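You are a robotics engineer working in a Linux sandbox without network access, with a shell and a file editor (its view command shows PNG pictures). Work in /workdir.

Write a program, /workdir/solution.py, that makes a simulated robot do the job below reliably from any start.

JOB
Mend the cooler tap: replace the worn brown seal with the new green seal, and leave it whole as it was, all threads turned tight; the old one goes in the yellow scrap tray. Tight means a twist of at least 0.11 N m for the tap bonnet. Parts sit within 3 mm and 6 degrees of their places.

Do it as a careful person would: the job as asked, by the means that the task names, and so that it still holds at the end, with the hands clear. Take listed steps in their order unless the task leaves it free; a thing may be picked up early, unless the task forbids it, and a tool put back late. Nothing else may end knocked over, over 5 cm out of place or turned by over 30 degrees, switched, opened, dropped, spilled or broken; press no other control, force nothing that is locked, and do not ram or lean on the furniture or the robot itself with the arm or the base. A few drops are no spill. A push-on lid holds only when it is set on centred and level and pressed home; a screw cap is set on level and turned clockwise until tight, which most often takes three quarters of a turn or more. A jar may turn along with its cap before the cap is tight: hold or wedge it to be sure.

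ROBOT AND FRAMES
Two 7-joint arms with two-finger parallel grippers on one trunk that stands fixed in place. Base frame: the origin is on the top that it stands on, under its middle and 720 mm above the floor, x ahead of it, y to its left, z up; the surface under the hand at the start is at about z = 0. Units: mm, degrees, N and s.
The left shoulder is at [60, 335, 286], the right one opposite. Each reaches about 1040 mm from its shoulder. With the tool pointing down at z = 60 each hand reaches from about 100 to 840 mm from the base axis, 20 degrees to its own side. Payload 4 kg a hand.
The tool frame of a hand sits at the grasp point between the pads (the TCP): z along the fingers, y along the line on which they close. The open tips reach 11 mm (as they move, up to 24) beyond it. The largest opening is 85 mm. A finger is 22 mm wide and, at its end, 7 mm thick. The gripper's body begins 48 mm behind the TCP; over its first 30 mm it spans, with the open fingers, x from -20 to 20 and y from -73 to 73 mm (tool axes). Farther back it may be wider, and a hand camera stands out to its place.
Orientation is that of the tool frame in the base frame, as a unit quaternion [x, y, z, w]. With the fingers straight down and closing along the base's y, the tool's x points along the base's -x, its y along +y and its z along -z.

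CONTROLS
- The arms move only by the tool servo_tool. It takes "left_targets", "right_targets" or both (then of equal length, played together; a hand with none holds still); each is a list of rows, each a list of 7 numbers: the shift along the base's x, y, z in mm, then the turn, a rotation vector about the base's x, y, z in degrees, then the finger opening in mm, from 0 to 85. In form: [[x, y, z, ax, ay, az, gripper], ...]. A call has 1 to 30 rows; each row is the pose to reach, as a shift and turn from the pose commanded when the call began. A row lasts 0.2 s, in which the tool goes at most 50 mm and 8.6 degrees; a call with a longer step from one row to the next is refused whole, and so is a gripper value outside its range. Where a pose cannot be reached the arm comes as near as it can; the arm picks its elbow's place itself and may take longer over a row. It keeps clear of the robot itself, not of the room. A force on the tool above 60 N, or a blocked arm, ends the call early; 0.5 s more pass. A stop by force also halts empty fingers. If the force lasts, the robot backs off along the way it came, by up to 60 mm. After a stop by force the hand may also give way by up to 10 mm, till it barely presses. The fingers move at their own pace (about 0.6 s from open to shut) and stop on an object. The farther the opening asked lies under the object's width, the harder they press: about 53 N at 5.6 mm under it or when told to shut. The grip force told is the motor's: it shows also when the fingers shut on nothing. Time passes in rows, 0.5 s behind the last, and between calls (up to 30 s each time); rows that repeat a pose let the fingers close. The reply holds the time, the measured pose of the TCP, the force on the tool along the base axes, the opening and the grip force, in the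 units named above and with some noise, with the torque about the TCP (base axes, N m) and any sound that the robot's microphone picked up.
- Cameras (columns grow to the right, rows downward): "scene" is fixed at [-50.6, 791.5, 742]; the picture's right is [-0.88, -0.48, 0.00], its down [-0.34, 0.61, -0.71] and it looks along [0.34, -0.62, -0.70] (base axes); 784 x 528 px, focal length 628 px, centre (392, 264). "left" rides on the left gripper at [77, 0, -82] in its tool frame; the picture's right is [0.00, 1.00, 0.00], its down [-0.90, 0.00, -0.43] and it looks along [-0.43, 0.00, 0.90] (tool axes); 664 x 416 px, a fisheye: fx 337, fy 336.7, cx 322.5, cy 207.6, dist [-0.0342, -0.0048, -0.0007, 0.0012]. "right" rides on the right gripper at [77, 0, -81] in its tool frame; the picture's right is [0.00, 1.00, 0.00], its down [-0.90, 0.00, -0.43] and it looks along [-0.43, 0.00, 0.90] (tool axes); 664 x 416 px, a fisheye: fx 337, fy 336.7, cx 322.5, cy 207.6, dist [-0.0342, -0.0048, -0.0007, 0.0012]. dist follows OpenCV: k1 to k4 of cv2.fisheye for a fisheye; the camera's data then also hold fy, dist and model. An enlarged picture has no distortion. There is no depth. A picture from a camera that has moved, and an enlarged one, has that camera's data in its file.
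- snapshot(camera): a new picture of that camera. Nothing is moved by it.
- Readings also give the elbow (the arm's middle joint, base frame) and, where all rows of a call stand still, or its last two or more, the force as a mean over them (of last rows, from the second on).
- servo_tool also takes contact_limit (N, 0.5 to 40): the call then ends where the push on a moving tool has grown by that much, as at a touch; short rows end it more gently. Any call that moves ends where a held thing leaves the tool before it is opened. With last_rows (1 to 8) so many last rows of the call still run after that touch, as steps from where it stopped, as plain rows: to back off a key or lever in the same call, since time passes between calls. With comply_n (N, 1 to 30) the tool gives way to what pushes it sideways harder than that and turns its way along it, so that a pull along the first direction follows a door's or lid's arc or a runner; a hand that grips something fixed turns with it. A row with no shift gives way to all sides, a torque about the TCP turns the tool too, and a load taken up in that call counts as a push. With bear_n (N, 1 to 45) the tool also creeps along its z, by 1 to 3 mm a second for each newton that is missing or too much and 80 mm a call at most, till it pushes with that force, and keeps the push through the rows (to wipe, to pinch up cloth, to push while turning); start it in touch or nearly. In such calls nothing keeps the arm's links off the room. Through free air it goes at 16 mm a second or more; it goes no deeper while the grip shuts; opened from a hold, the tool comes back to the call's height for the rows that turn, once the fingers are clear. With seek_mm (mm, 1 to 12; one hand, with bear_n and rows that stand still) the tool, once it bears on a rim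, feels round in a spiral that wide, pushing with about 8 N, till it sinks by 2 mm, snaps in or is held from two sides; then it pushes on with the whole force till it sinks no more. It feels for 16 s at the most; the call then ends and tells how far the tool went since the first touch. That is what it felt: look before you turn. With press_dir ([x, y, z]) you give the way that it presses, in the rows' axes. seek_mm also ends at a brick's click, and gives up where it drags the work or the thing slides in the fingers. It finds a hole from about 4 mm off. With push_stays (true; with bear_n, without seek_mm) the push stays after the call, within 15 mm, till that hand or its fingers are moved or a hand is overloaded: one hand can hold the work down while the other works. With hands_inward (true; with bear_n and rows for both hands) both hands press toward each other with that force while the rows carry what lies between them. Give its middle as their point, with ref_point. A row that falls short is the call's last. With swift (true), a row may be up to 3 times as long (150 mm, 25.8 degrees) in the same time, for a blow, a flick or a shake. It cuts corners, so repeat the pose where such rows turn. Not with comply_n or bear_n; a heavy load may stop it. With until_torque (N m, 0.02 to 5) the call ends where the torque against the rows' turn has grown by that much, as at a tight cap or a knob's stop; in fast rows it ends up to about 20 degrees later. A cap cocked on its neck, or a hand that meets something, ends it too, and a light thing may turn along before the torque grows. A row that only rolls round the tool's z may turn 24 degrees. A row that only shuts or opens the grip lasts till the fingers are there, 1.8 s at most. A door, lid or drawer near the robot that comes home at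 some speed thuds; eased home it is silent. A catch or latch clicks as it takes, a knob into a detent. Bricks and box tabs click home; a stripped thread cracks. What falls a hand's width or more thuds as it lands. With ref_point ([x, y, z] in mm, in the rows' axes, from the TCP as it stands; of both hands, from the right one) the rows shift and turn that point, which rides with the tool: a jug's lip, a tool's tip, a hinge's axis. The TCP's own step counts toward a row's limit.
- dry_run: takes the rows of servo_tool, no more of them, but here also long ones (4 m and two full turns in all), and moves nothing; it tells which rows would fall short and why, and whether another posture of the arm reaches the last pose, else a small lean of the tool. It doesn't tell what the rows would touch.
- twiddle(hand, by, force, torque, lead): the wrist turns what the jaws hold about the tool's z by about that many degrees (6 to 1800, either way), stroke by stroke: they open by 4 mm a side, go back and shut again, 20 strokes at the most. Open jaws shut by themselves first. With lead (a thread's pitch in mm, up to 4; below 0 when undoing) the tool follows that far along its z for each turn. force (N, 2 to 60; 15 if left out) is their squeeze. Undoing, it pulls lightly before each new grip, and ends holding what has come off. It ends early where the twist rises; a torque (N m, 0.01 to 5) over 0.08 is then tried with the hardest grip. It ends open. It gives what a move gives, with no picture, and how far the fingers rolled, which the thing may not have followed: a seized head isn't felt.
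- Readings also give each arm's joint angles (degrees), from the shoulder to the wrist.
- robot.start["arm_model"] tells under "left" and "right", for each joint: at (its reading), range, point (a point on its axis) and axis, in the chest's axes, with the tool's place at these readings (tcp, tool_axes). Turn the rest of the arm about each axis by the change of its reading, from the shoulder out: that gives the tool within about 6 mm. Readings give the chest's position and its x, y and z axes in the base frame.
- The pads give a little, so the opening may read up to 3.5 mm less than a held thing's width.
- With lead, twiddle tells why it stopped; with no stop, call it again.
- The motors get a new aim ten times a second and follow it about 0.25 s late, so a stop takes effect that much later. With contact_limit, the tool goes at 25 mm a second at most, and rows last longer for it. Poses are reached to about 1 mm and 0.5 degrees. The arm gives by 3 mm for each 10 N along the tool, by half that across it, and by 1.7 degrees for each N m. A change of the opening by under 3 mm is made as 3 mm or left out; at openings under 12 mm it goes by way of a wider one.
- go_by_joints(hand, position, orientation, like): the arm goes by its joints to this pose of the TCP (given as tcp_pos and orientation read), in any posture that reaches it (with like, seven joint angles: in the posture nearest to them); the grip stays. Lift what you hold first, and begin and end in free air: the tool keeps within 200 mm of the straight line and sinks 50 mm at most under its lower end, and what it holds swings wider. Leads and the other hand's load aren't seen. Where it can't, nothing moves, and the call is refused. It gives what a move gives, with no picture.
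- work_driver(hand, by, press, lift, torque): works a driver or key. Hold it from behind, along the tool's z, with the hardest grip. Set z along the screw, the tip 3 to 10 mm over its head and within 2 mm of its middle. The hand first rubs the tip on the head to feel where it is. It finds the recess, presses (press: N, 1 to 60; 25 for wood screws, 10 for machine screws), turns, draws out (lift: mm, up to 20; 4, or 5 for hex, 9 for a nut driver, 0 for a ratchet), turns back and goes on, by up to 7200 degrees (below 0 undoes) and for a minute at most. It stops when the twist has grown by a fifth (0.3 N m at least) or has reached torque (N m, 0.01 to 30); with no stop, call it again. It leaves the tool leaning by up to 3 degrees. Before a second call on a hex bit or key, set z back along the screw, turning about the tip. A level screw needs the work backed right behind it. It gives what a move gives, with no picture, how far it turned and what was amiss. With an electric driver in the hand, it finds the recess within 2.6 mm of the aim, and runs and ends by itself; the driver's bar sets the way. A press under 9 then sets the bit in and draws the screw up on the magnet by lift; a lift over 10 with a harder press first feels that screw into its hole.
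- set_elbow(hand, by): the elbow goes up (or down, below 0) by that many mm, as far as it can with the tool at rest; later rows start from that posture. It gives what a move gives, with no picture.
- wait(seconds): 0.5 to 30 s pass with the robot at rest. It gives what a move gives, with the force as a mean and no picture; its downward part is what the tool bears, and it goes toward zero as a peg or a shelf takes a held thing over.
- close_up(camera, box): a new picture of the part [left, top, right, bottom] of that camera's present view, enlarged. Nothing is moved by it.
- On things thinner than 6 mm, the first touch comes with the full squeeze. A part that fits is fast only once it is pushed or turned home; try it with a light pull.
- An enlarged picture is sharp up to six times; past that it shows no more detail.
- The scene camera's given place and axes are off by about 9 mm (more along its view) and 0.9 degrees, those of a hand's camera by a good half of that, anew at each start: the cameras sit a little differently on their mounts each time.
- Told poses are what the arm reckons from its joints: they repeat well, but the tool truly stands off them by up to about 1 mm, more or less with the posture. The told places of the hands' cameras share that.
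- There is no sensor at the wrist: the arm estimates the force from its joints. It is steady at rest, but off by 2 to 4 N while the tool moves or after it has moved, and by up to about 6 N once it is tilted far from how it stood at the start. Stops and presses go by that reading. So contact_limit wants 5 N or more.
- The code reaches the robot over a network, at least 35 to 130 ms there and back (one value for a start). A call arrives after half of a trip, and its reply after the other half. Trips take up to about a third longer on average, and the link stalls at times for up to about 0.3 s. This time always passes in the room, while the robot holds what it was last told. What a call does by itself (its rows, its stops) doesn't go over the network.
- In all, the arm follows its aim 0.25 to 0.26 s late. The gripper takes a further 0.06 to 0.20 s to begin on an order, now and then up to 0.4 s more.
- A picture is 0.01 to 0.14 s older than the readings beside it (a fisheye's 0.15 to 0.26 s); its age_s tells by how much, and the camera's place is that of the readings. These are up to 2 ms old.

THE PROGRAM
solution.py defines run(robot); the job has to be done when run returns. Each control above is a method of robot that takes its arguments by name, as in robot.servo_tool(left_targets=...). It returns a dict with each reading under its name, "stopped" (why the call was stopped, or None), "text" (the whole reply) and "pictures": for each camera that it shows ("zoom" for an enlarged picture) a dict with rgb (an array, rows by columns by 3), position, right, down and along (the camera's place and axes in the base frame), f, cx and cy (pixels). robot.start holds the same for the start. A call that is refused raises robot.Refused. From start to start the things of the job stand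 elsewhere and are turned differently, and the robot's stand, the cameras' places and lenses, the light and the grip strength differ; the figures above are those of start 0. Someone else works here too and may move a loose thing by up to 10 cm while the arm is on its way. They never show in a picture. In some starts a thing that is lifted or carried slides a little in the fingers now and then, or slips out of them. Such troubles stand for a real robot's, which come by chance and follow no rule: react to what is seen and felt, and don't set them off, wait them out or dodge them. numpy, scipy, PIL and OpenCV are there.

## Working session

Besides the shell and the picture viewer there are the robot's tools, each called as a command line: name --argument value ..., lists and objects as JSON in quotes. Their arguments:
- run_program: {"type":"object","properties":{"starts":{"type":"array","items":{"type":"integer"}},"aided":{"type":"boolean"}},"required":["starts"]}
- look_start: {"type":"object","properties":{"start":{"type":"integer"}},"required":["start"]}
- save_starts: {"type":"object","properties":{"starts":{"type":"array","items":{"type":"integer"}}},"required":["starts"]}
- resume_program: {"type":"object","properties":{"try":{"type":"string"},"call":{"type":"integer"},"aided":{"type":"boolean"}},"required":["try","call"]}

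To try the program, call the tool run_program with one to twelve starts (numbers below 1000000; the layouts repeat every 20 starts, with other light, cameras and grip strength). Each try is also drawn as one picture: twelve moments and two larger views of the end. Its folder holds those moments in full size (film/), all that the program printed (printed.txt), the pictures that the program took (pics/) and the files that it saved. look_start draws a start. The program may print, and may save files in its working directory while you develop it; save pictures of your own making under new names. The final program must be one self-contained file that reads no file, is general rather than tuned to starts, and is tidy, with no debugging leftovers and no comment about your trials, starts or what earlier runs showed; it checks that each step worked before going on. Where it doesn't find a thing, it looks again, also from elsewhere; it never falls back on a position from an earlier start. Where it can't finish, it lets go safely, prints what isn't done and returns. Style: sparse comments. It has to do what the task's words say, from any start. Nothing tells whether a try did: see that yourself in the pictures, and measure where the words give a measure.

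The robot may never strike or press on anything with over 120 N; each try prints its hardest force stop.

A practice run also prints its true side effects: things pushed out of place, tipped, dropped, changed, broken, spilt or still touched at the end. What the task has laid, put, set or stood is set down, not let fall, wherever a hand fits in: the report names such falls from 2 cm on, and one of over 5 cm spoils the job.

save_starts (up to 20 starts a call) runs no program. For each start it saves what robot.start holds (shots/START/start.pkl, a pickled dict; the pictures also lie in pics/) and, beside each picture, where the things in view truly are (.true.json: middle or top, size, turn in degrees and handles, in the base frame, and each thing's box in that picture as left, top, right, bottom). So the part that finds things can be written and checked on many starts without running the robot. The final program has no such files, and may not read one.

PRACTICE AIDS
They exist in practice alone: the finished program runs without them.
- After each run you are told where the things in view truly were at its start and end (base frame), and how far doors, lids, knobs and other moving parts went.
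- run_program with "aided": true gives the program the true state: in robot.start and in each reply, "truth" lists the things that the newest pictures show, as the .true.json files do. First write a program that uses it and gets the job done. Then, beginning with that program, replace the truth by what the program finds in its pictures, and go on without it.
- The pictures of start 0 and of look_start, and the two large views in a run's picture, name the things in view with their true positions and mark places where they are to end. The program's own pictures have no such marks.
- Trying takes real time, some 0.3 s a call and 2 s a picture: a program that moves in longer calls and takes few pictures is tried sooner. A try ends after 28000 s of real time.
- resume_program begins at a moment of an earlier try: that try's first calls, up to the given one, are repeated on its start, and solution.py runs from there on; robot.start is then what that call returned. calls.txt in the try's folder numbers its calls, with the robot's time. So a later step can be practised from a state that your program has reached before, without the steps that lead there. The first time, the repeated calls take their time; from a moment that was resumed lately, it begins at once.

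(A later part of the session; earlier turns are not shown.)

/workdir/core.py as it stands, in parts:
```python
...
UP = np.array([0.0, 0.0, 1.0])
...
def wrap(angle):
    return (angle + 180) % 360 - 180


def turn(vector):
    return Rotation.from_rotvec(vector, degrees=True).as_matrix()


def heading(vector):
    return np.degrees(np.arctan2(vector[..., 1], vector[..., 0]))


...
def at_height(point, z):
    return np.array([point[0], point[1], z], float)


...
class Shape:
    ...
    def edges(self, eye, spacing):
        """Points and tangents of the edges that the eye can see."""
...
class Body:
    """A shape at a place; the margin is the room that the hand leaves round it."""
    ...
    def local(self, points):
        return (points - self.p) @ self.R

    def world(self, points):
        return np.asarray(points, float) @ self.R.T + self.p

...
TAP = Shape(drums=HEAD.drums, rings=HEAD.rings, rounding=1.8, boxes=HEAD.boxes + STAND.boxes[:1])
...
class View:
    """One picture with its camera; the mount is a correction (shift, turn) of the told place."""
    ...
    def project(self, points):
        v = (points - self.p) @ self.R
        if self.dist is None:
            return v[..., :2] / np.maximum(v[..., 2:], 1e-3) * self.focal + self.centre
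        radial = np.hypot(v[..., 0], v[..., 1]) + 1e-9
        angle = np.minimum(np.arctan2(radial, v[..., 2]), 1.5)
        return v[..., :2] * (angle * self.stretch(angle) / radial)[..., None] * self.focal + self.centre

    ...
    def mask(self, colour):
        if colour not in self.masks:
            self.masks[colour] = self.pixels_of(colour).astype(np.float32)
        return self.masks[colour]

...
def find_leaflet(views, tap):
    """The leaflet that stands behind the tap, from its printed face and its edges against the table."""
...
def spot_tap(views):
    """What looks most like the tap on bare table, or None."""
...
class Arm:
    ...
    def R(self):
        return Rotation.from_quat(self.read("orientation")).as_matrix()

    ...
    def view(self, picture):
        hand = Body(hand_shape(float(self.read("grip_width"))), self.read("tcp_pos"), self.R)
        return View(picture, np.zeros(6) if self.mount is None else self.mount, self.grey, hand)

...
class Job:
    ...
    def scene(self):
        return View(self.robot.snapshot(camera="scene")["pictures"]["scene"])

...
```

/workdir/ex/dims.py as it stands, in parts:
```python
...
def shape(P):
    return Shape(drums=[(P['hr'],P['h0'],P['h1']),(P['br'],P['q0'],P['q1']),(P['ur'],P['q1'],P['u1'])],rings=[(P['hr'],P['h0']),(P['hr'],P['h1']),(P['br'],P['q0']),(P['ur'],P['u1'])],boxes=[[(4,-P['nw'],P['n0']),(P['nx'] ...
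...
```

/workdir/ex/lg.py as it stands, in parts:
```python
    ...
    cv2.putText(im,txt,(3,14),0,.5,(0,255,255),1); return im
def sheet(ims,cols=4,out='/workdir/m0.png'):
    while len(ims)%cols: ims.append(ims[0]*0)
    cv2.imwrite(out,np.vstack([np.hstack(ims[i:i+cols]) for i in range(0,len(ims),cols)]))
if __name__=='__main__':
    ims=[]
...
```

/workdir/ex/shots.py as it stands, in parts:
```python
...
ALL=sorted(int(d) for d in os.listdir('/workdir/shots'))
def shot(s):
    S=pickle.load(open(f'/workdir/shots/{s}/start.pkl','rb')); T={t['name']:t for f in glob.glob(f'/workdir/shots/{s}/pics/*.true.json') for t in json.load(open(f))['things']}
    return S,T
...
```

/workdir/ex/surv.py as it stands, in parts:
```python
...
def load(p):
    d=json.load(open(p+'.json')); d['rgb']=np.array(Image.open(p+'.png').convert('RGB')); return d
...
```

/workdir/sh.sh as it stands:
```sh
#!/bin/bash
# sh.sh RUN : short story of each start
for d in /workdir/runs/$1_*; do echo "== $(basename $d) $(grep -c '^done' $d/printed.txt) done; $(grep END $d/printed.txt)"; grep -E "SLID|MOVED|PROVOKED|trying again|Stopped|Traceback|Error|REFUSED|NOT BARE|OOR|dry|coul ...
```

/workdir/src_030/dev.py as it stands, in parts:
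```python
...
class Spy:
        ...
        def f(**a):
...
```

```bash
cd /workdir; ./sh.sh 030 210 14
```

```text
== 030_start40 9 done; [  921 #585] END real 1244 | blue tap paddle [217.0, 300.0, 97.0] tilt 0 yaw -89.0 tap bonnet [238.0, 300.0, 69.0] tilt 0 yaw -5.0 tap spring [238.0, 299.0, 70.0] tilt 0 yaw -86.0 worn brown seal [258.0, 80.0, 35.0] tilt 0 yaw -113.0 new green seal [238.0, 300.0, 71.0] tilt 0 yaw 87.0
[  237 #144] servo_tool {} right [257.3, 79.0, 190.5] F [0.5, 0.2, 1.7] Tz 0.04 w 28.8 [64 26 -1 95  0 59 -4] PROVOKED: the held thing left the tool thud 
a part slipped out of the fingers; trying again
[  375 #248] servo_tool {} left [147.5, 46.9, 148.9] F [-0.2, 0.1, 1.6] Tz 0.22 w 28.8 [ 39  29 -43 113  16  61 -31] PROVOKED: the held thing left the tool thud 
a part slipped out of the fingers; trying again
[  457 #306] servo_tool {} right [238.7, 299.0, 150.2] F [0.7, -0.2, 1.4] Tz -0.06 w 28.8 [ 70  56 -12  46  10  78  -4] PROVOKED: the held thing left the tool  
a part slipped out of the fingers; trying again
[  908 #574] SLID blue tap paddle [-21.1  -0.6  16.5   0. ] [-21.4  -0.6  13.5   0. ] at [238.4, 299.6, 110.5]
== 030_start42 9 done; [  559 #366] END real 827 | blue tap paddle [350.0, -83.0, 97.0] tilt 0 yaw 0.0 tap bonnet [350.0, -62.0, 69.0] tilt 0 yaw 86.0 tap spring [350.0, -62.0, 70.0] tilt 0 yaw 65.0 worn brown seal [571.0, -43.0, 35.0] tilt 0 yaw -15.0 new green seal [350.0, -62.0, 71.0] tilt 1 yaw -105.0
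[   84 #58] SLID blue tap paddle [-23.3   2.   28.6  21. ] [-23.7   1.9  26.5  17. ] at [360.2, -219.4, 45.4]
[   86 #59] SLID blue tap paddle [-23.7   1.9  26.5  17. ] [-24.7   1.2  20.7   0. ] at [360.4, -219.9, 30.5]
[  169 #102] servo_tool {} right [459.8, -200.4, 49.6] F [-0.2, -0.7, -0.9] Tz -0.02 w 60.8 [ 19  37   1 111  -1  33  88] PROVOKED: the held thing left the tool  
a part slipped out of the fingers; trying again
[  226 #146] servo_tool {} right [199.7, -79.3, 85.1] F [1.4, -0.6, -2.7] Tz -0.12 w 38.0 [ 48  22 -15 133  13  26 -14] PROVOKED: the held thing left the tool thud 
a part slipped out of the fingers; trying again
[  546 #355] SLID blue tap paddle [-21.   -0.1  16.4   0. ] [-21.5   0.3  13.5   0. ] at [349.3, -61.5, 110.6]
== 030_start50 9 done; [ 1118 #678] END real 1456 | blue tap paddle [267.0, -200.0, 97.0] tilt 0 yaw -90.0 tap bonnet [288.0, -200.0, 69.0] tilt 0 yaw 11.0 tap spring [288.0, -200.0, 70.0] tilt 0 yaw -82.0 worn brown seal [183.0, -132.0, 14.0] tilt 90 yaw 165.0 new green seal [288.0, -200.0, 71.0] tilt 0 yaw 135.0
[   84 #53] servo_tool {} left [259.6, 119.9, 44.5] F [0.9, -1.8, 0.6] Tz -0.16 w 42.9 [ 47  28   2 135  -4  16 -56] PROVOKED: the held thing left the tool  
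a part slipped out of the fingers; trying again
[  268 #163] servo_tool {} left [183.0, -131.7, 150.1] F [0.1, -0.4, 0.5] Tz -0.15 w 28.9 [ 68  33 -11  93   8  55  -6] PROVOKED: the held thing left the tool thud 
a part slipped out of the fingers; trying again
[  396 #241] servo_tool {} left [287.3, -199.7, 150.0] F [0.1, 0.2, 0.2] Tz -0.02 w 28.9 [ 63  44  -7  71   6  66 -10] PROVOKED: the held thing left the tool  
a part slipped out of the fingers; trying again
[  501 #312] SLID tap spring [-0.6 -0.4 22.4  0. ] [-0.9  0.1 19.1  0. ] at [288.5, -200.6, 89.1]
[  706 #422] SLID blue tap paddle [-20.5   0.3  16.7   0. ] [-20.8   1.2  13.4   0. ] at [287.8, -200.2, 110.4]
the paddle is not in its seat; trying again
[  731 #443] SLID blue tap paddle [-20.    0.5  18.6   5. ] [-23.  -44.1 139.2 165. ] at [292.9, -114.3, 150.1]
a part slipped out of the fingers; trying again
[ 1101 #668] SLID blue tap paddle [22.1 -0.5 16.2  0. ] [22.  -0.3 13.5  0. ] at [288.9, -200.1, 110.6]
== 030_start52 9 done; [  875 #547] END real 1206 | blue tap paddle [350.0, -83.0, 97.0] tilt 0 yaw 0.0 tap bonnet [350.0, -62.0, 69.0] tilt 0 yaw 92.0 tap spring [350.0, -62.0, 70.0] tilt 0 yaw 2.0 worn brown seal [565.0, -45.0, 14.0] tilt 90 yaw 120.0 new green seal [350.0, -62.0, 71.0] tilt 0 yaw -57.0
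[   76 #48] SLID blue tap paddle [-22.5  -0.2  24.1  16. ] [-25.    0.7  31.2  28. ] at [351.3, -60.8, 150.0]
[   78 #50] servo_tool {} right [428.4, -132.5, 149.8] F [-0.4, 0.2, 1.4] Tz -0.04 w 42.8 [ 19  26 -13 105   7  50  36] PROVOKED: the held thing left the tool  
a part slipped out of the fingers; trying again
[  248 #154] servo_tool {} right [569.4, -41.9, 189.0] F [-0.3, -0.7, 0.1] Tz 0.06 w 28.9 [34 43 11 65 -8 73  6] PROVOKED: the held thing left the tool thud 
a part slipped out of the fingers; trying again
[  372 #228] servo_tool {} right [351.2, -62.5, 150.0] F [1.1, 0.0, 1.1] Tz -0.07 w 28.9 [ 45  23   3 110  -1  47   4] PROVOKED: the held thing left the tool  
a part slipped out of the fingers; trying again
the fingers missed the new seal; trying again
the fingers missed the new seal; trying again
the fingers missed the new seal; trying again
[  434 #278] SLID new green seal [ 0.2  0.6 22.8  0. ] [-0.4  0.2 25.7  0. ] at [350.2, -62.5, 149.7]
== 030_start53 9 done; [  739 #464] END real 1067 | blue tap paddle [349.0, -83.0, 97.0] tilt 0 yaw -2.0 tap bonnet [350.0, -62.0, 69.0] tilt 0 yaw 118.0 tap spring [351.0, -62.0, 70.0] tilt 180 yaw -128.0 worn brown seal [570.0, -43.0, 35.0] tilt 0 yaw -11.0 new green seal [350.0, -62.0, 71.0] tilt 0 yaw 140.0
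[  212 #125] servo_tool {} right [427.6, -265.7, 149.9] F [-0.4, 0.2, -0.3] Tz -0.09 w 38.0 [ 30  22  27 115 -13  46  10] PROVOKED: the held thing left the tool thud 
a part slipped out of the fingers; trying again
[  491 #330] MOVED tap bonnet [221.0, 61.0, 17.0] [134.0, 44.0, 17.0] tilt 0 yaw 120.0
the bonnet is not as it was; trying again
== 030_start54 5 done; [  589 #371] END real 929 | blue tap paddle [120.0, 156.0, 10.0] tilt 0 yaw -75.0 tap bonnet [241.0, -59.0, 17.0] tilt 0 yaw -34.0 tap spring [141.0, 20.0, 12.0] tilt 0 yaw -112.0 worn brown seal [256.0, 81.0, 35.0] tilt 0 yaw -7.0 new green seal [243.0, 320.0, 51.0] tilt 174 yaw 135.0
[  200 #127] NOT BARE [220. 180.   0.]
the place for the spring is not free; trying again
[  204 #131] NOT BARE [400. 280.   0.]
the place for the spring is not free; trying again
[  343 #231] servo_tool {} right [238.5, 298.7, 149.8] F [-0.5, 0.4, -1.0] Tz 0.01 w 28.9 [ 79  56  14  47 -12  79   6] PROVOKED: the held thing left the tool  
a part slipped out of the fingers; trying again
[  531 #329] MOVED cooler tap leaflet [498.0, 284.0, 133.0] [516.0, 286.0, 133.0] tilt 0 yaw -106.0
[  537 #335] MOVED cooler tap leaflet [516.0, 286.0, 133.0] [540.0, 292.0, 133.0] tilt 0 yaw -107.0
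[  554 #345] MOVED cooler tap leaflet [540.0, 292.0, 133.0] [632.0, 285.0, 133.0] tilt 0 yaw -96.0
Stopped: the new seal is not to be found. Not done: put the new seal in, put the spring in, screw the bonnet tight, press the paddle on.
== 030_start58 9 done; [ 1009 #663] END real 1385 | blue tap paddle [349.0, -83.0, 97.0] tilt 0 yaw -2.0 tap bonnet [350.0, -62.0, 69.0] tilt 0 yaw -13.0 tap spring [350.0, -63.0, 70.0] tilt 0 yaw -23.0 worn brown seal [571.0, -42.0, 35.0] tilt 0 yaw -15.0 new green seal [350.0, -62.0, 71.0] tilt 0 yaw -122.0
[   76 #49] SLID blue tap paddle [-21.4  -0.   16.7   0. ] [-31.8  23.4 133.6 169. ] at [350.6, -61.7, 149.7]
a part slipped out of the fingers; trying again
[  267 #169] servo_tool {} right [359.4, -219.9, 149.8] F [2.2, -0.5, -0.7] Tz 0.15 w 61.5 [ 28  15   9 123  -3  42 103] PROVOKED: the held thing left the tool thud 
a part slipped out of the fingers; trying again
[  440 #301] servo_tool {} right [350.7, -62.4, 150.1] F [0.4, -0.6, -1.1] Tz 0.04 w 38.1 [ 33  24 -13 109   8  48  -5] PROVOKED: the held thing left the tool  
a part slipped out of the fingers; trying again
[  488 #335] servo_tool {} right [350.3, -63.1, 150.3] F [-0.1, -1.2, -2.1] Tz 0.03 w 37.1 [ 32  24 -14 109   7  48  -4] PROVOKED: the held thing left the tool  
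a part slipped out of the fingers; trying again
[  922 #602] SLID blue tap paddle [20.6 -0.3 16.9  0. ] [20.9 -1.2 13.8  0. ] at [350.2, -62.1, 110.8]
the paddle points the wrong way; trying again
[  997 #652] SLID blue tap paddle [-20.6  -1.3  16.5   1. ] [-21.1  -1.2  13.7   0. ] at [350.4, -61.9, 110.6]
== 030_start59 9 done; [ 1011 #603] END real 1378 | blue tap paddle [267.0, 299.0, 97.0] tilt 0 yaw -89.0 tap bonnet [288.0, 300.0, 69.0] tilt 0 yaw -32.0 tap spring [288.0, 301.0, 70.0] tilt 0 yaw -80.0 worn brown seal [309.0, 77.0, 14.0] tilt 90 yaw 160.0 new green seal [288.0, 300.0, 71.0] tilt 0 yaw -138.0
[  246 #147] servo_tool {} right [309.0, 81.3, 76.8] F [0.8, -0.9, 1.3] Tz 0.17 w 28.8 [ 52  40 -11  97  10  44  -8] PROVOKED: the held thing left the tool  
a part slipped out of the fingers; trying again
the worn seal needs another grip; trying again
[  449 #268] servo_tool {} left [419.8, -39.7, 149.2] F [-0.1, 0.5, -1.3] Tz 0.07 w 28.8 [ 37  37 -14  86  10  58  -9] PROVOKED: the held thing left the tool  
a part slipped out of the fingers; trying again
[  521 #315] servo_tool {} right [287.0, 299.5, 150.1] F [1.0, -0.4, -0.5] Tz 0.16 w 28.8 [68 59 -6 40  6 82  3] PROVOKED: the held thing left the tool  
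a part slipped out of the fingers; trying again
[  994 #590] SLID blue tap paddle [-20.3   0.9  16.7   0. ] [-21.1   0.9  13.7   0. ] at [288.1, 300.0, 110.7]
== 030_start60 9 done; [  952 #603] END real 1317 | blue tap paddle [217.0, 300.0, 97.0] tilt 0 yaw -91.0 tap bonnet [238.0, 300.0, 69.0] tilt 0 yaw 57.0 tap spring [238.0, 302.0, 70.0] tilt 0 yaw -81.0 worn brown seal [258.0, 81.0, 35.0] tilt 0 yaw -105.0 new green seal [238.0, 300.0, 71.0] tilt 0 yaw -54.0
[  175 #103] servo_tool {} right [182.4, 194.6, 157.4] F [-0.7, 0.1, -0.2] Tz -0.06 w 61.6 [ 70  39 -12  79   9  62 100] PROVOKED: the held thing left the tool thud 
a part slipped out of the fingers; trying again
[  177 #104] MOVED tap bonnet [192.0, 205.0, 25.0] [215.0, 220.0, 17.0] tilt 0 yaw 13.0
[  347 #227] servo_tool {} left [236.3, 212.7, 175.0] F [0.1, 0.0, -1.5] Tz 0.16 w 28.9 [ -3  13 -37 125   4  59 -20] PROVOKED: the held thing left the tool thud 
a part slipped out of the fingers; trying again
[  497 #318] servo_tool {} left [255.7, -20.1, 150.6] F [-0.5, 1.2, -1.2] Tz 0.1 w 28.9 [ 92  23  34 115  -9  40 -46] PROVOKED: the held thing left the tool thud 
a part slipped out of the fingers; trying again
[  937 #590] SLID blue tap paddle [-19.9  -0.7  16.8   0. ] [-21.1  -0.4  13.7   0. ] at [238.1, 299.9, 110.7]
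== 030_start61 9 done; [  726 #460] END real 1022 | blue tap paddle [167.0, 1.0, 97.0] tilt 0 yaw -92.0 tap bonnet [188.0, 0.0, 69.0] tilt 0 yaw 22.0 tap spring [188.0, 0.0, 70.0] tilt 0 yaw -81.0 worn brown seal [208.0, -220.0, 35.0] tilt 0 yaw -130.0 new green seal [188.0, 0.0, 71.0] tilt 0 yaw 148.0
[  232 #144] servo_tool {} right [203.7, -221.1, 190.2] F [1.4, -0.1, 0.3] Tz -0.11 w 28.8 [ 48  -9  10 139   2  50   5] PROVOKED: the held thing left the tool thud 
a part slipped out of the fingers; trying again
[  568 #361] servo_tool {} right [188.4, -1.0, 149.7] F [-0.2, -0.8, 0.7] Tz 0.12 w 42.8 [ 64  19  -5 117   2  44 -71] PROVOKED: the held thing left the tool thud 
a part slipped out of the fingers; trying again
[  637 #406] servo_tool {} right [299.4, 125.6, 149.5] F [-1.1, -1.1, 0.6] Tz 0.14 w 75.2 [ 64  44  32  86 -51  77 -46] PROVOKED: the held thing left the tool  
a part slipped out of the fingers; trying again
== 030_start62 9 done; [ 1167 #737] END real 1733 | blue tap paddle [351.0, -83.0, 97.0] tilt 0 yaw 2.0 tap bonnet [350.0, -62.0, 69.0] tilt 0 yaw 105.0 tap spring [350.0, -61.0, 70.0] tilt 0 yaw 0.0 worn brown seal [570.0, -42.0, 35.0] tilt 0 yaw -14.0 new green seal [350.0, -62.0, 71.0] tilt 1 yaw -164.0
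[   81 #53] servo_tool {} right [339.5, -200.1, 150.4] F [0.7, 0.7, -1.7] Tz 0.01 w 42.8 [ 17  14  -8 124   3  42  32] PROVOKED: the held thing left the tool thud 
a part slipped out of the fingers; trying again
[  194 #118] servo_tool {} right [439.4, -199.8, 82.2] F [1.4, 1.0, 1.0] Tz 0.13 w 60.8 [ 24  31   8 113  -7  37  94] PROVOKED: the held thing left the tool thud 
a part slipped out of the fingers; trying again
[  287 #187] servo_tool {} right [567.2, -42.3, 189.8] F [-0.3, -1.1, 0.3] Tz 0.05 w 28.8 [ 18  45 -24  65  18  74 -10] PROVOKED: the held thing left the tool thud 
a part slipped out of the fingers; trying again
[  466 #321] MOVED new green seal [444.0, -33.0, 31.0] [350.0, -63.0, 71.0] tilt 0 yaw -164.0
[  466 #321] MOVED worn brown seal [350.0, -62.0, 71.0] [570.0, -42.0, 35.0] tilt 0 yaw -14.0
[  594 #389] MOVED tap bonnet [499.0, -173.0, 20.0] [517.0, -238.0, 20.0] tilt 90 yaw 162.0
the bonnet is not as it was; trying again
[ 1011 #649] dry row 3 (row 3: joint 4, 6 at its end (1 is at the shoulder); short by 3.0 mm and 34.0 degrees; another posture of the arm reaches the last pose)
== 030_start63 9 done; [  617 #373] END real 844 | blue tap paddle [349.0, -83.0, 97.0] tilt 0 yaw -2.0 tap bonnet [350.0, -62.0, 69.0] tilt 0 yaw -137.0 tap spring [351.0, -63.0, 70.0] tilt 0 yaw -3.0 worn brown seal [571.0, -42.0, 35.0] tilt 0 yaw -15.0 new green seal [350.0, -62.0, 71.0] tilt 0 yaw 84.0
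[  358 #232] servo_tool {} right [350.4, -62.2, 149.7] F [0.7, -0.9, 0.6] Tz -0.04 w 60.9 [ 47  23   6 110  -3  48   6] PROVOKED: the held thing left the tool  
a part slipped out of the fingers; trying again
```

```bash
cd /workdir; sed -n '/PROVOKED/,$p' runs/030_start54/printed.txt | grep -v "fit candidates" | cut -c1-230 | head -50; grep -E "^#3(2[2-9]|3[0-9]|4[0-7]) " runs/030_start54/trace.txt | cut -c1-175
```

```text
[  343 #231] servo_tool {} right [238.5, 298.7, 149.8] F [-0.5, 0.4, -1.0] Tz 0.01 w 28.9 [ 79  56  14  47 -12  79   6] PROVOKED: the held thing left the tool  
a part slipped out of the fingers; trying again
[  348 #237] fit on_axis STEM 1 6 p [243.9 297.1  39.9] yaw -179.4 tilt 0 score 0.04 err [  0.9 -22.9  19.4] 135.0 174 cpu 0.2 log 25
[  351 #241] fit judge SEAL 1 73 p [228.2 326.4  14.5] yaw -90.0 tilt 90 score 0.25 err [-14.8 -24.1 -36.5] 135.0 174 cpu 0.5 log 26
[  351 #242] fit judge SEAL 1 73 p [233.2 324.1  18.7] yaw 70.0 tilt 101 score 0.15 err [-20.  -24.  -38.1] 135.0 174 cpu 0.7 log 27
[  363 #253] fit inspect SEAL 2 73 p [228.  305.9   4. ] yaw -9.7 tilt 0 score 0.12 err [-15.  -14.1 -16.5] 135.0 174 cpu 2.2 log 28
[  363 #253] fit inspect SEAL 2 240 p [235.4 314.6  27.7] yaw -115.6 tilt 26 score 0.2 err [-16.5 -15.3   4.2] 135.0 174 cpu 15.2 log 29
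[  398 #269] fit inspect SEAL 3 240 p [242.8 320.8  64. ] yaw 101.4 tilt 10 score 0.25 err [-2.1  5.7 43. ] 135.0 174 cpu 21.4 log 30
[  429 #277] fit judge SEAL 1 73 p [220.7 347.8  18.7] yaw -170.0 tilt 101 score 0.23 err [  7.2  33.  -38.1] 135.0 174 cpu 0.5 log 31
[  429 #278] fit judge SEAL 1 73 p [230.3 340.4  14.5] yaw 10.0 tilt 90 score 0.22 err [ 17.3  25.7 -36.5] 135.0 174 cpu 0.7 log 32
[  445 #293] fit inspect SEAL 3 73 p [262.9 328.9  14.5] yaw 136.2 tilt 90 score 0.04 err [ -2.1  30.  -36.5] 135.0 174 cpu 3.2 log 33
[  445 #293] fit inspect SEAL 3 240 p [234.4 323.7  67.5] yaw 42.2 tilt 83 score 0.13 err [20.6 -3.9 20.3] 135.0 174 cpu 24.0 log 34
[  478 #297] fit judge SEAL 1 73 p [214.1 318.2  14.5] yaw -70.0 tilt 90 score 0.26 err [-18.4 -30.5 -36.5] 135.0 174 cpu 0.6 log 35
[  478 #298] fit judge SEAL 1 73 p [213.5 318.3  14.5] yaw -70.0 tilt 90 score 0.22 err [-19.  -30.3 -36.5] 135.0 174 cpu 0.6 log 36
[  488 #306] fit judge SEAL 1 73 p [260.1 314.9  14.5] yaw -140.0 tilt 90 score 0.21 err [ -6.3 -24.7 -36.5] 135.0 174 cpu 0.5 log 37
[  488 #307] fit judge SEAL 1 73 p [258.5 314.8  14.5] yaw -140.0 tilt 90 score 0.14 err [ -7.9 -24.8 -36.5] 135.0 174 cpu 0.6 log 38
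[  501 #322] fit inspect SEAL 3 73 p [238.8 302.3  14.5] yaw -17.2 tilt 90 score 0.05 err [ 25.  -26.7 -36.5] 135.0 174 cpu 2.7 log 39
[  501 #322] fit inspect SEAL 3 240 p [238.2 312.   32.9] yaw 34.1 tilt 25 score 0.14 err [4.8 0.5 9.6] 135.0 174 cpu 18.3 log 40
[  526 #326] fit judge SEAL 1 73 p [ 297.9 -155.1   14.7] yaw -10.0 tilt 101 score 0.0 err [  25.4 -469.9  -42.1] 135.0 174 cpu 0.5 log 41
[  526 #326] fit judge SEAL 1 73 p [ 223.4 -152.8   10.5] yaw 20.0 tilt 90 score 0.18 err [   9.1 -462.4  -40.5] 135.0 174 cpu 0.4 log 42
[  526 #326] fit judge SEAL 1 73 p [ 264.8 -151.7   14.7] yaw 20.0 tilt 101 score 0.0 err [  -6.3 -482.   -42.1] 135.0 174 cpu 0.5 log 43
[  526 #327] fit judge SEAL 1 73 p [ 229.5 -152.    10.5] yaw 20.0 tilt 90 score 0.08 err [  15.1 -461.6  -40.5] 135.0 174 cpu 0.5 log 44
[  531 #329] MOVED cooler tap leaflet [498.0, 284.0, 133.0] [516.0, 286.0, 133.0] tilt 0 yaw -106.0
[  532 #331] fit judge SEAL 1 73 p [632.8 346.4  14.7] yaw 90.0 tilt 101 score 0.31 err [389.8  -3.5 -42.1] 135.0 174 cpu 0.6 log 45
[  532 #331] fit judge SEAL 1 73 p [564.2 422.8  14.7] yaw -150.0 tilt 101 score 0.14 err [347.2 117.7 -42.1] 135.0 174 cpu 0.4 log 46
[  532 #332] fit judge SEAL 1 73 p [633.5 346.4  14.7] yaw 90.0 tilt 101 score 0.29 err [390.5  -3.5 -42.1] 135.0 174 cpu 0.6 log 47
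[  532 #333] fit judge SEAL 1 73 p [561.1 422.1  14.7] yaw -150.0 tilt 101 score 0.31 err [344.  117.1 -42.1] 135.0 174 cpu 0.6 log 48
[  537 #335] MOVED cooler tap leaflet [516.0, 286.0, 133.0] [540.0, 292.0, 133.0] tilt 0 yaw -107.0
[  554 #345] MOVED cooler tap leaflet [540.0, 292.0, 133.0] [632.0, 285.0, 133.0] tilt 0 yaw -96.0
[  570 #359] fit judge SEAL 1 73 p [ 187.2 -152.7   10.5] yaw 10.0 tilt 90 score 0.0 err [ -25.8 -467.4  -40.5] 135.0 174 cpu 0.4 log 49
Stopped: the new seal is not to be found. Not done: put the new seal in, put the spring in, screw the bonnet tight, press the paddle on.
[  589 #371] END real 929 | blue tap paddle [120.0, 156.0, 10.0] tilt 0 yaw -75.0 tap bonnet [241.0, -59.0, 17.0] tilt 0 yaw -34.0 tap spring [141.0, 20.0, 12.0] tilt 0 yaw -112.0 worn brown seal [256.0, 81.0, 35.0] tilt 0 yaw -7.
                                                                                                                                                                                                                                      
#324 t525 go/travel servo_tool right [313.8, 168.7, 219.7] F[1.9, 0.7, -1.8] T[-0.09, 0.3, 0.0] w28.9 j[ 71  38  16  69 -10  74 -86] | pad[120.0, 156.0, 10.0]/0 bon[241.0, -59
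#325 t526 nudge/still servo_tool right [313.7, 168.8, 219.5] F[1.9, 0.7, -1.8] T[-0.08, 0.29, -0.01] w28.9 j[ 71  38  16  69 -10  74 -86] | pad[120.0, 156.0, 10.0]/0 bon[241.0
#329 t531 go/travel servo_tool right [485.1, 255.9, 201.4] F[1.6, 0.6, -1.3] T[0.01, 0.21, 0.06] w28.9 j[ 62  46   7  61   9  51 -33] | pad[120.0, 156.0, 10.0]/0 bon[241.0, -5
#330 t532 nudge/still servo_tool right [484.8, 256.1, 201.9] F[1.6, 0.5, -1.2] T[0.01, 0.23, 0.06] w28.9 j[ 62  46   7  61   9  51 -33] | pad[120.0, 156.0, 10.0]/0 bon[241.0, 
#335 t537 go/travel servo_tool right [530.5, 359.8, 186.1] F[0.4, 1.5, 1.9] T[-0.23, 0.27, 0.13] w28.9 j[54 69 -7 16  5 70  4] | pad[120.0, 156.0, 10.0]/0 bon[241.0, -59.0, 17
#336 t538 nudge/still servo_tool right [530.5, 359.8, 186.1] F[0.5, 1.9, 1.9] T[-0.21, 0.26, 0.13] w28.9 j[54 69 -7 16  5 70  4] | pad[120.0, 156.0, 10.0]/0 bon[241.0, -59.0, 
#340 t543 go/travel servo_tool right [19.0, 198.6, 161.2] F[1.3, 0.5, -0.9] T[0.1, 0.22, 0.25] w28.9 j[ 35  48 -60 114  13  10  49] | pad[120.0, 156.0, 10.0]/0 bon[241.0, -59.
#341 t547 travel/<genexpr> set_elbow right [19.0, 198.5, 160.6] F[0.7, 2.0, -2.6] T[-0.16, 0.42, 0.32] w28.9 j[ 56  34 -24 115 -71  27 125] | pad[120.0, 156.0, 10.0]/0 bon[241
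#342 t548 nudge/still servo_tool right [19.1, 198.6, 160.7] F[0.7, 1.9, -2.6] T[-0.15, 0.41, 0.3] w28.9 j[ 56  34 -24 115 -71  27 125] | pad[120.0, 156.0, 10.0]/0 bon[241.0, -
#345 t554 go/travel servo_tool right [588.6, 311.2, 133.6] F[-2.4, 0.0, 2.7] T[-0.23, 0.06, -0.05] w30.5 j[ 62  72  46  25 -36  66 -16] | pad[120.0, 156.0, 10.0]/0 bon[241.0, 
#346 t556 travel/<genexpr> set_elbow right [588.3, 311.5, 133.2] F[-0.9, 1.9, 1.9] T[-0.24, 0.16, -0.03] w30.0 j[ 62  71  45  25 -35  66 -16] | pad[120.0, 156.0, 10.0]/0 bon[2
#347 t557 nudge/still servo_tool right [588.1, 311.7, 133.3] F[-1.1, 1.8, 2.0] T[-0.25, 0.16, -0.05] w30.0 j[ 62  71  45  25 -35  66 -16] | pad[120.0, 156.0, 10.0]/0 bon[241.0
```

View /workdir/runs/030_start54/film.png

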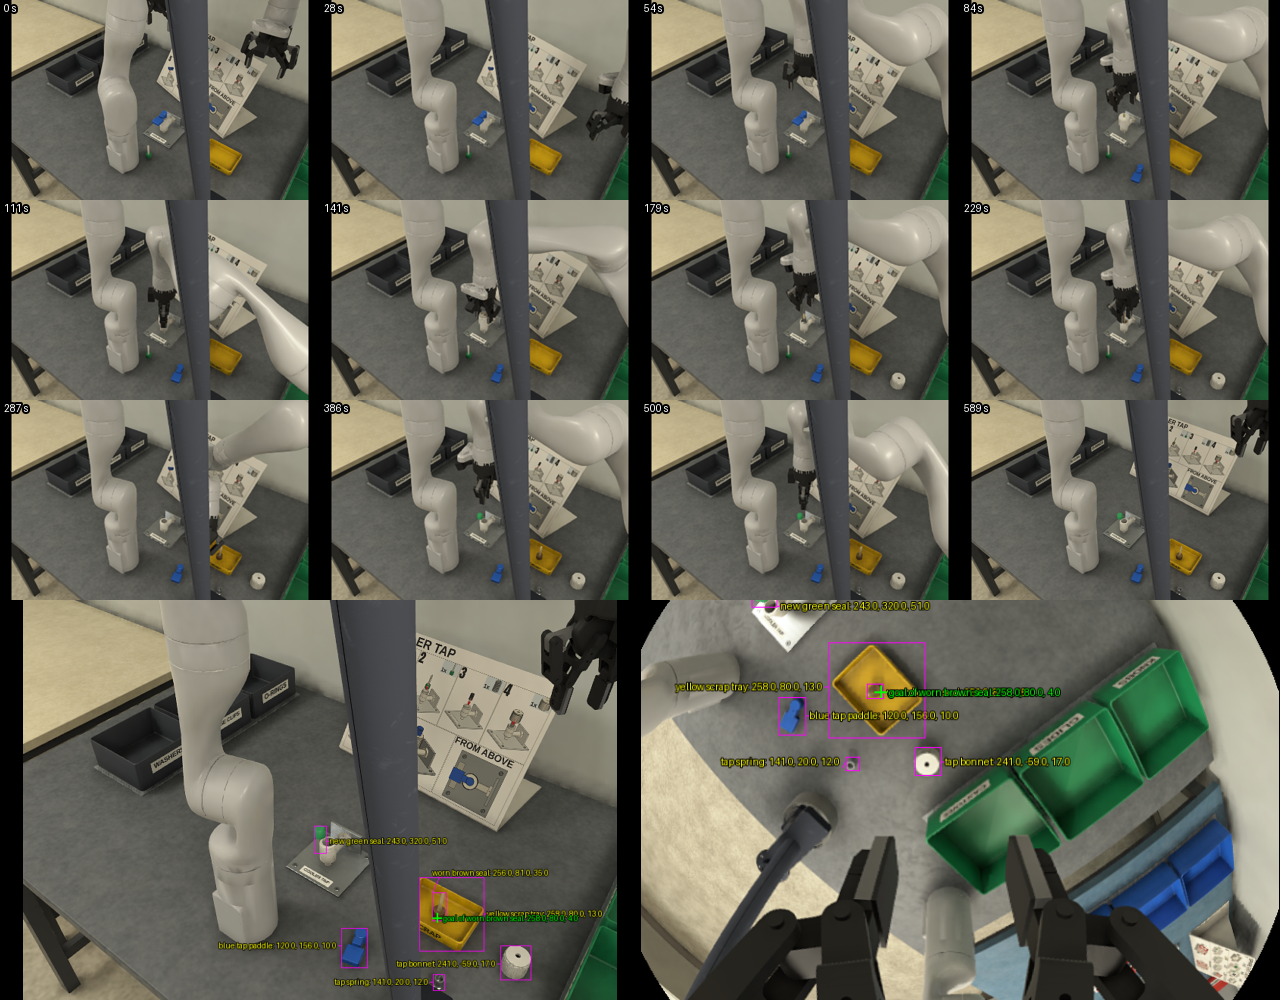

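```bash
cd /workdir; ls runs/030_start54/pics | head -30; ls ex; ls shots | wc -l; grep -l leaflet ex/*.py
```

```text
000_left.json
000_left.png
000_right.json
000_right.png
000_scene.json
000_scene.png
003_scene.json
003_scene.png
012_right.json
012_right.png
017_right.json
017_right.png
021_right.json
021_right.png
026_right.json
026_right.png
031_right.json
031_right.png
035_right.json
035_right.png
040_right.json
040_right.png
041_zoom.json
041_zoom.png
047_right.json
047_right.png
048_zoom.json
048_zoom.png
065_right.json
065_right.png
c1.py
c2.py
c3.py
cal.py
chk.py
cv.py
data.py
dims.py
drops.py
e1.py
e2.py
e3.py
e4.py
e5.py
e6.py
e7.py
e8.py
ev.py
f1.py
k1.py
k2.py
k3.py
k4.py
lg.py
lg2.py
lib.py
lib2.py
lib3.py
m1.py
m2.py
mk.py
p1.py
p2.py
rect.py
s1.py
s2.py
s3.py
s4.py
shots.py
sim.py
surv.py
t7.py
t8.py
t_hand.py
t_scene.py
v012.py
159
ex/lib.py
ex/s3.py
ex/sim.py
ex/t_hand.py
ex/t_scene.py
ex/v012.py
```

```bash
cd /workdir; cat ex/shots.py ex/t_scene.py; cat > ex/l1.py <<'E'
from lg import *
import json
from PIL import Image
def pic(f):
    d=json.load(open(f[:-4]+'.json')); d['rgb']=np.array(Image.open(f).convert('RGB')); return d
if __name__=='__main__':
    run=sys.argv[1]; F=sorted(glob.glob(f'/workdir/runs/{run}/pics/*scene.png'))[:2]
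    V=[View(pic(f)) for f in F]; tap=spot_tap(V); print(tap.p,heading(tap.R[:,0]))
    L=find_leaflet(V,tap); print([(b.p,heading(b.R[:,1])) for b in L])
    im=(V[1].rgb-3).astype(np.uint8)[...,::-1].copy()
    for b in L:
        for u in V[1].project(b.world(b.shape.edges(b.local(V[1].p),8)[0])): cv2.circle(im,tuple(np.round(u).astype(int)),1,(0,0,255),-1)
    m=np.dstack([V[1].mask('white'),V[1].mask('table'),V[1].mask('white')])*255
    cv2.imwrite('/workdir/m0.png',np.vstack([im,m.astype(np.uint8)]))
E
cd ex; python3 l1.py 030_start54
```

```text
import sys,pickle,json,glob,time,os; sys.path.insert(0,'/workdir')
from core import *
np.set_printoptions(suppress=True,precision=0,linewidth=200)
ALL=sorted(int(d) for d in os.listdir('/workdir/shots'))
def shot(s):
    S=pickle.load(open(f'/workdir/shots/{s}/start.pkl','rb')); T={t['name']:t for f in glob.glob(f'/workdir/shots/{s}/pics/*.true.json') for t in json.load(open(f))['things']}
    return S,T
def sheet(ims,cols=5,name='m0.png'):
    while len(ims)%cols: ims.append(ims[0]*0)
    cv2.imwrite('/workdir/'+name,np.vstack([np.hstack(ims[i:i+cols]) for i in range(0,len(ims),cols)]))
import sys,pickle,json,glob,time; sys.path.insert(0,'/workdir')
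from core import *
np.set_printoptions(suppress=True,precision=0,linewidth=200)
ims=[]
for s in map(int,sys.argv[1:] or range(20)):
    S=pickle.load(open(f'shots/{s}/start.pkl','rb')); T={t['name']:t for f in glob.glob(f'shots/{s}/pics/*.true.json') for t in json.load(open(f))['things']}
    v=View(S['pictures']['scene']); t0=time.time()
    def e(L,k): return [(p[:2]-T[k]['centre'][:2]) if k in T else p for p in L]
    pad=spot_colour([v],'blue',97,(500,4000),(110,150)); seal=spot_colour([v],'green',10,(120,1200),(30,50)); tray=spot_colour([v],'yellow',15,(2500,20000),(95,120))
    lf=find_leaflet([v],at_height(pad[0],0)); L=T['cooler tap leaflet']
    if lf: d=((lf[0].p+lf[1].p)/2-L['centre'])@turn((L['yaw'])*UP); d=[*d[:2],wrap(heading(lf[0].R[:,0])-L['yaw']+90)]
    print(s,v.grey,'pad',*e(pad,'blue tap paddle'),'seal',*e(seal,'new green seal'),'tray',*e(tray,'yellow scrap tray'),'leaf',np.array(d) if lf else None,round(time.time()-t0,1))
    im=S['pictures']['scene']['rgb'].copy(); im[v.mask('table')]//=np.array([1,2,1],np.uint8)
    if lf:
        for u in v.project(lf[0].world(SHEET.edges(lf[0].local(v.p),8)[0])): cv2.circle(im,tuple(np.clip(u,-9,2000).astype(int)),2,(255,0,0),-1)
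    ims.append(cv2.resize(im[...,::-1],(392,264),interpolation=cv2.INTER_AREA))
while len(ims)%5: ims.append(ims[0]*0)
cv2.imwrite('m0.png',np.vstack([np.hstack(ims[i:i+5]) for i in range(0,len(ims),5)]))
[246.  299.6   0. ] -179.40800000000002
[(array([494.6, 246. ,   0. ]), np.float64(-150.15800000000002)), (array([494.6, 246. ,   0. ]), np.float64(-150.15800000000002))]
```

View /workdir/m0.png

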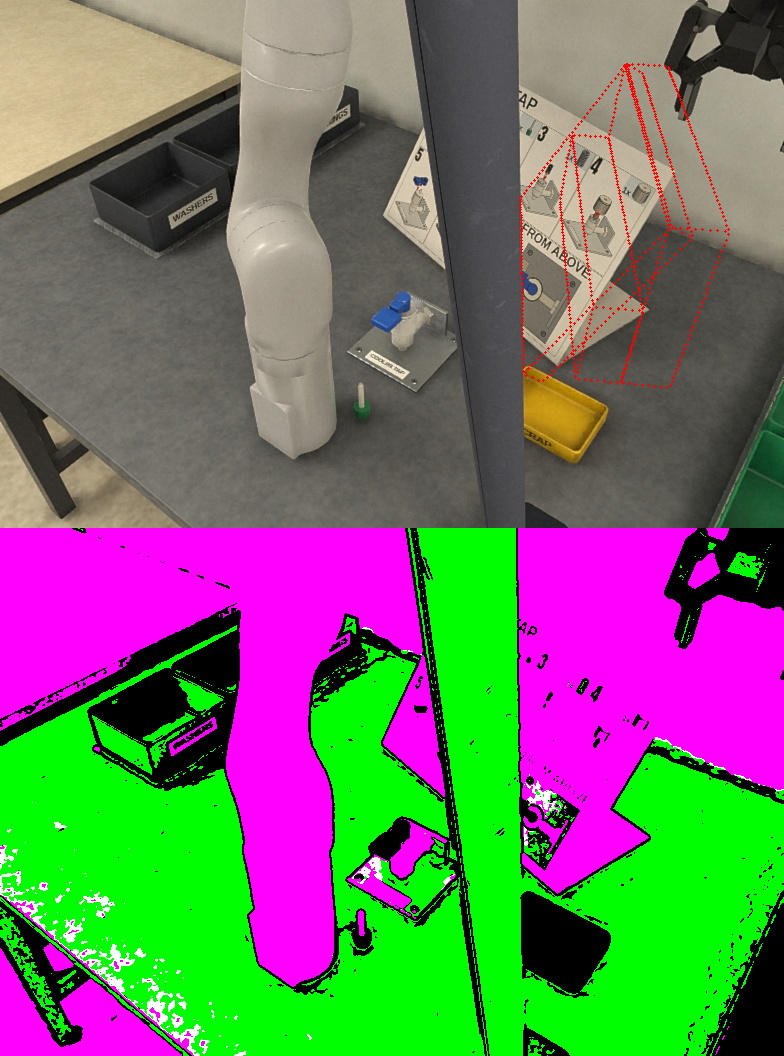

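```bash
cd /workdir; cat > ex/l2.py <<'E'
from shots import *
def err(lf,T):
    L=T['cooler tap leaflet']
    if not lf: return None
    R=turn((L['yaw']-90)*UP); d=(lf[0].world([-1,0,148.5])-L['centre'])@R
    return np.array([*d[:2],wrap(heading(lf[1].R[:,0])-L['yaw']+90)])
def one(s):
    S,T=shot(s)
    if 'cooler tap leaflet' not in T or 'tap bonnet' not in T or 'blue tap paddle' not in T: return s,None
    class R: start=S
    j=Job(R); t0=time.time()
    tap=Body(TAP,at_height(T['tap bonnet']['centre'],0),turn((T['blue tap paddle']['yaw']-90)*UP))
    V=[View(S['pictures']['scene'])]
    if 'hands' in sys.argv: V+=[a.view(S['pictures'][a.name]) for a in j.arms]
    lf=find_leaflet(V,tap,*([j.room.frame()] if hasattr(j.room,'frame') else []))
    return s,(err(lf,T),time.time()-t0,tap.local(np.array(T['cooler tap leaflet']['centre']))[:2],wrap(T['cooler tap leaflet']['yaw']-T['blue tap paddle']['yaw']))
if __name__=='__main__':
    from multiprocessing import Pool
    res=[r for r in Pool(2).map(one,ALL) if r[1]]
    bad=[(s,r[0]) for s,r in res if r[0] is None or abs(r[0][0])>25 or abs(r[0][1])>30 or abs(r[0][2])>6]
    E=np.array([r[0] for s,r in res if r[0] is not None])
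    print(len(res),'bad',len(bad),bad); print('median',np.median(E,0),'abs pct',np.percentile(np.abs(E),[50,90,97],0).tolist(),'t',np.mean([r[1] for s,r in res]))
    print(sorted({(s%20,*r[2].round(),r[3]) for s,r in res}) if 'lay' in sys.argv else '')
E
cd ex; python3 l2.py lay | sed 's/np.float64//g'; python3 l2.py hands
```

```text
159 bad 97 [(1, array([35., -4.,  0.])), (2, array([ 30., -21.,   1.])), (3, array([34., -6.,  0.])), (5, array([54., -9.,  0.])), (6, array([52., 11., -1.])), (7, array([31.,  8., -1.])), (9, array([29., 25., -0.])), (14, array([ 35., -25.,  -0.])), (15, array([65.,  1.,  0.])), (16, array([35., -6., -0.])), (17, array([32.,  6., -0.])), (19, array([59., 18.,  0.])), (34, array([ 48., -27.,   0.])), (1001, array([34., -8.,  0.])), (1002, array([32.,  9., -0.])), (1004, array([46.,  9.,  0.])), (1005, array([39., -3.,  1.])), (1006, array([32., -9.,  1.])), (1011, array([33., 13.,  0.])), (1012, array([ 48., -20.,  -0.])), (1013, array([29., -3., -2.])), (1014, array([ 49., -15.,   1.])), (1015, array([29., 10., -0.])), (1017, array([ 44., -15.,   1.])), (1018, array([ 36., -24.,   0.])), (1019, array([33., -2., -0.])), (1022, array([ 39., -12.,  -1.])), (1023, array([40.,  3., -0.])), (1025, array([ 37., -11.,   1.])), (1027, array([27., 13.,  0.])), (1028, array([33., -9.,  0.])), (1030, array([41., -2., -2.])), (1032, array([30., -9., -1.])), (1033, array([39., -8., -0.])), (1034, array([54.,  3.,  1.])), (1035, array([ 25., -25.,  -1.])), (1036, array([42.,  3., -1.])), (1038, array([38., -3.,  0.])), (1039, array([31.,  7.,  0.])), (1041, array([  9., -32.,  -0.])), (1043, array([33., 13., -0.])), (1044, array([58., -1.,  1.])), (1049, array([44., 11.,  0.])), (1054, array([37., 17.,  0.])), (1055, array([49., -6.,  0.])), (1058, array([26.,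 -3., -0.])), (1059, array([31., 23., -1.])), (1060, array([ 62., -14.,   1.])), (1061, array([29., -2.,  0.])), (1063, array([32., 11., -1.])), (1065, array([25., -3., -1.])), (1066, array([39., 21., -0.])), (1068, array([ 49., -14.,   0.])), (1070, array([ 28., -11.,   2.])), (1071, array([29.,  3.,  0.])), (1072, array([40.,  9.,  0.])), (1073, array([52., -4., -1.])), (1074, array([37., 13.,  0.])), (1077, array([28., -5., -1.])), (1078, array([36., -3.,  0.])), (1079, array([35.,  2.,  0.])), (1081, array([29.,  5.,  0.])), (1082, array([27.,  8., -1.])), (1083, array([ 66., -23.,  -0.])), (1084, array([28., -9.,  1.])), (1087, array([ 33., -19.,   0.])), (1089, array([56.,  2., -1.])), (1092, array([52.,  9., -1.])), (1093, array([36., -9., -1.])), (1094, array([34.,  5.,  1.])), (1095, array([37.,  6., -2.])), (1097, array([30.,  5., -0.])), (1102, array([27.,  7., -0.])), (1103, array([36.,  2., -0.])), (1104, array([ 21., -30.,   0.])), (1106, array([26., -1.,  0.])), (1108, array([38., 34.,  0.])), (1109, array([ 32., -16.,  -0.])), (1112, array([ 35., -27.,   1.])), (1114, array([33.,  5.,  1.])), (1115, array([36., -7., -1.])), (1119, array([36.,  5.,  0.])), (1120, array([29.,  1.,  1.])), (1121, array([34.,  4.,  1.])), (1122, array([28., 16., -1.])), (1123, array([25., -6., -1.])), (1124, array([46.,  0.,  0.])), (1125, array([37.,  3.,  0.])), (1126, array([25., -2., -0.])), (1127, array([43., 12., -1.])), (1130, array([26.,  3.,  1.])), (1131, array([37., -6., -0.])), (1132, array([33., -5.,  0.])), (1133, array([40.,  6., -0.])), (1135, array([29.,  0., -0.])), (1136, array([29.,  8.,  0.])), (1138, array([29.,  9., -1.]))]
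median [29. -1.  0.] abs pct [[28.830069126604943, 8.174670611780591, 0.5], [46.61283637250672, 20.688688793643852, 1.0], [56.84321052938547, 26.073241832616148, 1.5]] t 0.2538432505145763
[(0, (-196.0), (-102.0), 6.0), (1, (-344.0), (87.0), 1.0), (2, (-291.0), (51.0), 16.0), (3, (-275.0), (83.0), -15.0), (4, (-198.0), (-97.0), -4.0), (4, (-197.0), (-98.0), -4.0), (5, (-238.0), (-96.0), 18.0), (6, (-279.0), (-37.0), -3.0), (7, (-291.0), (-70.0), -1.0), (8, (-289.0), (-68.0), -16.0), (8, (-289.0), (-67.0), -16.0), (9, (-338.0), (112.0), -3.0), (10, (-221.0), (-72.0), 17.0), (10, (-221.0), (-72.0), 18.0), (11, (-264.0), (-13.0), 2.0), (12, (-236.0), (100.0), 11.0), (13, (-298.0), (117.0), -18.0), (14, (-260.0), (16.0), -18.0), (15, (-246.0), (-85.0), 13.0), (16, (-310.0), (123.0), -21.0), (17, (-282.0), (118.0), -20.0), (17, (-282.0), (119.0), -20.0), (18, (-259.0), (65.0), 15.0), (19, (-308.0), (41.0), -2.0)]
159 bad 122 [(0, array([29., -0., -1.])), (1, array([30., -3., -0.])), (2, array([ 26., -12.,   0.])), (3, array([33., -4., -0.])), (6, array([25.,  7., -0.])), (7, array([27.,  6., -1.])), (9, array([31., 22., -0.])), (10, array([28.,  4.,  1.])), (13, array([27., -5., -1.])), (14, array([26.,  3.,  0.])), (16, array([26., -2., -1.])), (17, array([28.,  4.,  0.])), (18, array([31., -0.,  1.])), (19, array([31.,  2., -0.])), (1001, array([27., -8.,  0.])), (1002, array([32.,  9., -0.])), (1003, array([30., 17., -1.])), (1004, array([26., -2.,  0.])), (1007, array([29., -4., -0.])), (1008, array([30., -6.,  0.])), (1009, array([29., -4.,  0.])), (1011, array([33., -1.,  1.])), (1012, array([ 47., -19.,   0.])), (1013, array([32., -2., -0.])), (1014, array([30., -6.,  1.])), (1015, array([29., 10., -0.])), (1017, array([ 31., -10.,  -0.])), (1018, array([ 29., -23.,  -1.])),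 (1019, array([32., -1., -0.])), (1021, array([32., -0.,  0.])), (1022, array([ 40., -12.,  -1.])), (1023, array([34.,  3., -0.])), (1024, array([34., -2.,  1.])), (1025, array([ 31., -11.,   0.])), (1027, array([26.,  5.,  0.])), (1028, array([32.,  2.,  1.])), (1029, array([28.,  0., -0.])), (1030, array([29.,  2., -1.])), (1032, array([ 29., -10.,  -1.])), (1033, array([26., -6., -2.])), (1034, array([31.,  1., -0.])), (1035, array([27.,  1., -0.])), (1036, array([33.,  2., -0.])), (1038, array([37., -5.,  0.])), (1039, array([31.,  4., -0.])), (1040, array([26., -6., -2.])), (1041, array([30.,  1.,  0.])), (1043, array([32., 10., -0.])), (1044, array([29., 12.,  0.])), (1045, array([31.,  2.,  0.])), (1047, array([33.,  1., -1.])), (1048, array([32., -4.,  0.])), (1049, array([32.,  7., -0.])), (1052, array([30.,  9., -1.])), (1054, array([33., 14.,  1.])), (1055, array([28.,  2.,  0.])), (1056, array([ 27., -23.,  -1.])), (1057, array([29., -5.,  0.])), (1058, array([28., -2., -1.])), (1059, array([32.,  8., -1.])), (1060, array([28.,  6., -1.])), (1061, array([36.,  2., -0.])), (1063, array([28., 11., -1.])), (1064, array([29.,  1., -0.])), (1065, array([27.,  2.,  0.])), (1066, array([26.,  5.,  0.])), (1068, array([26., -1.,  0.])), (1070, array([26.,  1., -0.])), (1071, array([26., -1.,  0.])), (1072, array([39.,  6., -0.])), (1073, array([34.,  0.,  0.])), (1074, array([37., 11.,  0.])), (1075, array([29., -1., -1.])), (1076, array([33.,  5., -0.])), (1077, array([26., -5.,  0.])), (1078, array([36., -3.,  0.])), (1079, array([33., -2., -0.])), (1080, array([32.,  0., -1.])), (1081, array([27., -1.,  0.])), (1082, array([26.,  6., -0.])), (1083, array([30.,  3., -1.])), (1084, array([28., -8.,  1.])), (1085, array([28.,  2.,  0.])), (1086, array([30.,  1.,  0.])),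 (1087, array([30.,  3., -0.])), (1088, array([32.,  5.,  0.])), (1089, array([28.,  1.,  0.])), (1090, array([29.,  6.,  0.])), (1092, array([30.,  2., -1.])), (1094, array([26.,  6.,  0.])), (1095, array([33.,  2., -0.])), (1096, array([30., -4., -0.])), (1097, array([29.,  2.,  0.])), (1100, array([26., -1.,  0.])), (1102, array([28.,  8., -0.])), (1103, array([36.,  2.,  0.])), (1104, array([ 21., -31.,  -1.])), (1105, array([27.,  3.,  0.])), (1106, array([27.,  3.,  0.])), (1108, array([33.,  0.,  0.])), (1110, array([34., -5., -0.])), (1112, array([34., -1., -0.])), (1113, array([28.,  5., -2.])), (1114, array([27., -1.,  1.])), (1118, array([28.,  3.,  0.])), (1120, array([27.,  2.,  0.])), (1121, array([32.,  5., -0.])), (1122, array([27., 15., -0.])), (1123, array([25., -2., -1.])), (1124, array([26.,  2.,  1.])), (1125, array([30.,  2.,  0.])), (1127, array([31., -1.,  0.])), (1129, array([26., -6., -0.])), (1130, array([33.,  3.,  1.])), (1131, array([32., -7.,  0.])), (1132, array([34., -1.,  0.])), (1133, array([39.,  3.,  0.])), (1134, array([26.,  3.,  0.])), (1135, array([30.,  1., -0.])), (1136, array([30.,  6.,  0.])), (1137, array([26., 11.,  1.])), (1138, array([29.,  9., -1.]))]
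median [28.  1. -0.] abs pct [[28.17680657931693, 4.011769425912306, 0.5], [33.090269576041386, 13.646600280075162, 1.0], [36.79492066627786, 22.348360505793732, 1.5]] t 0.9040730059521753
```

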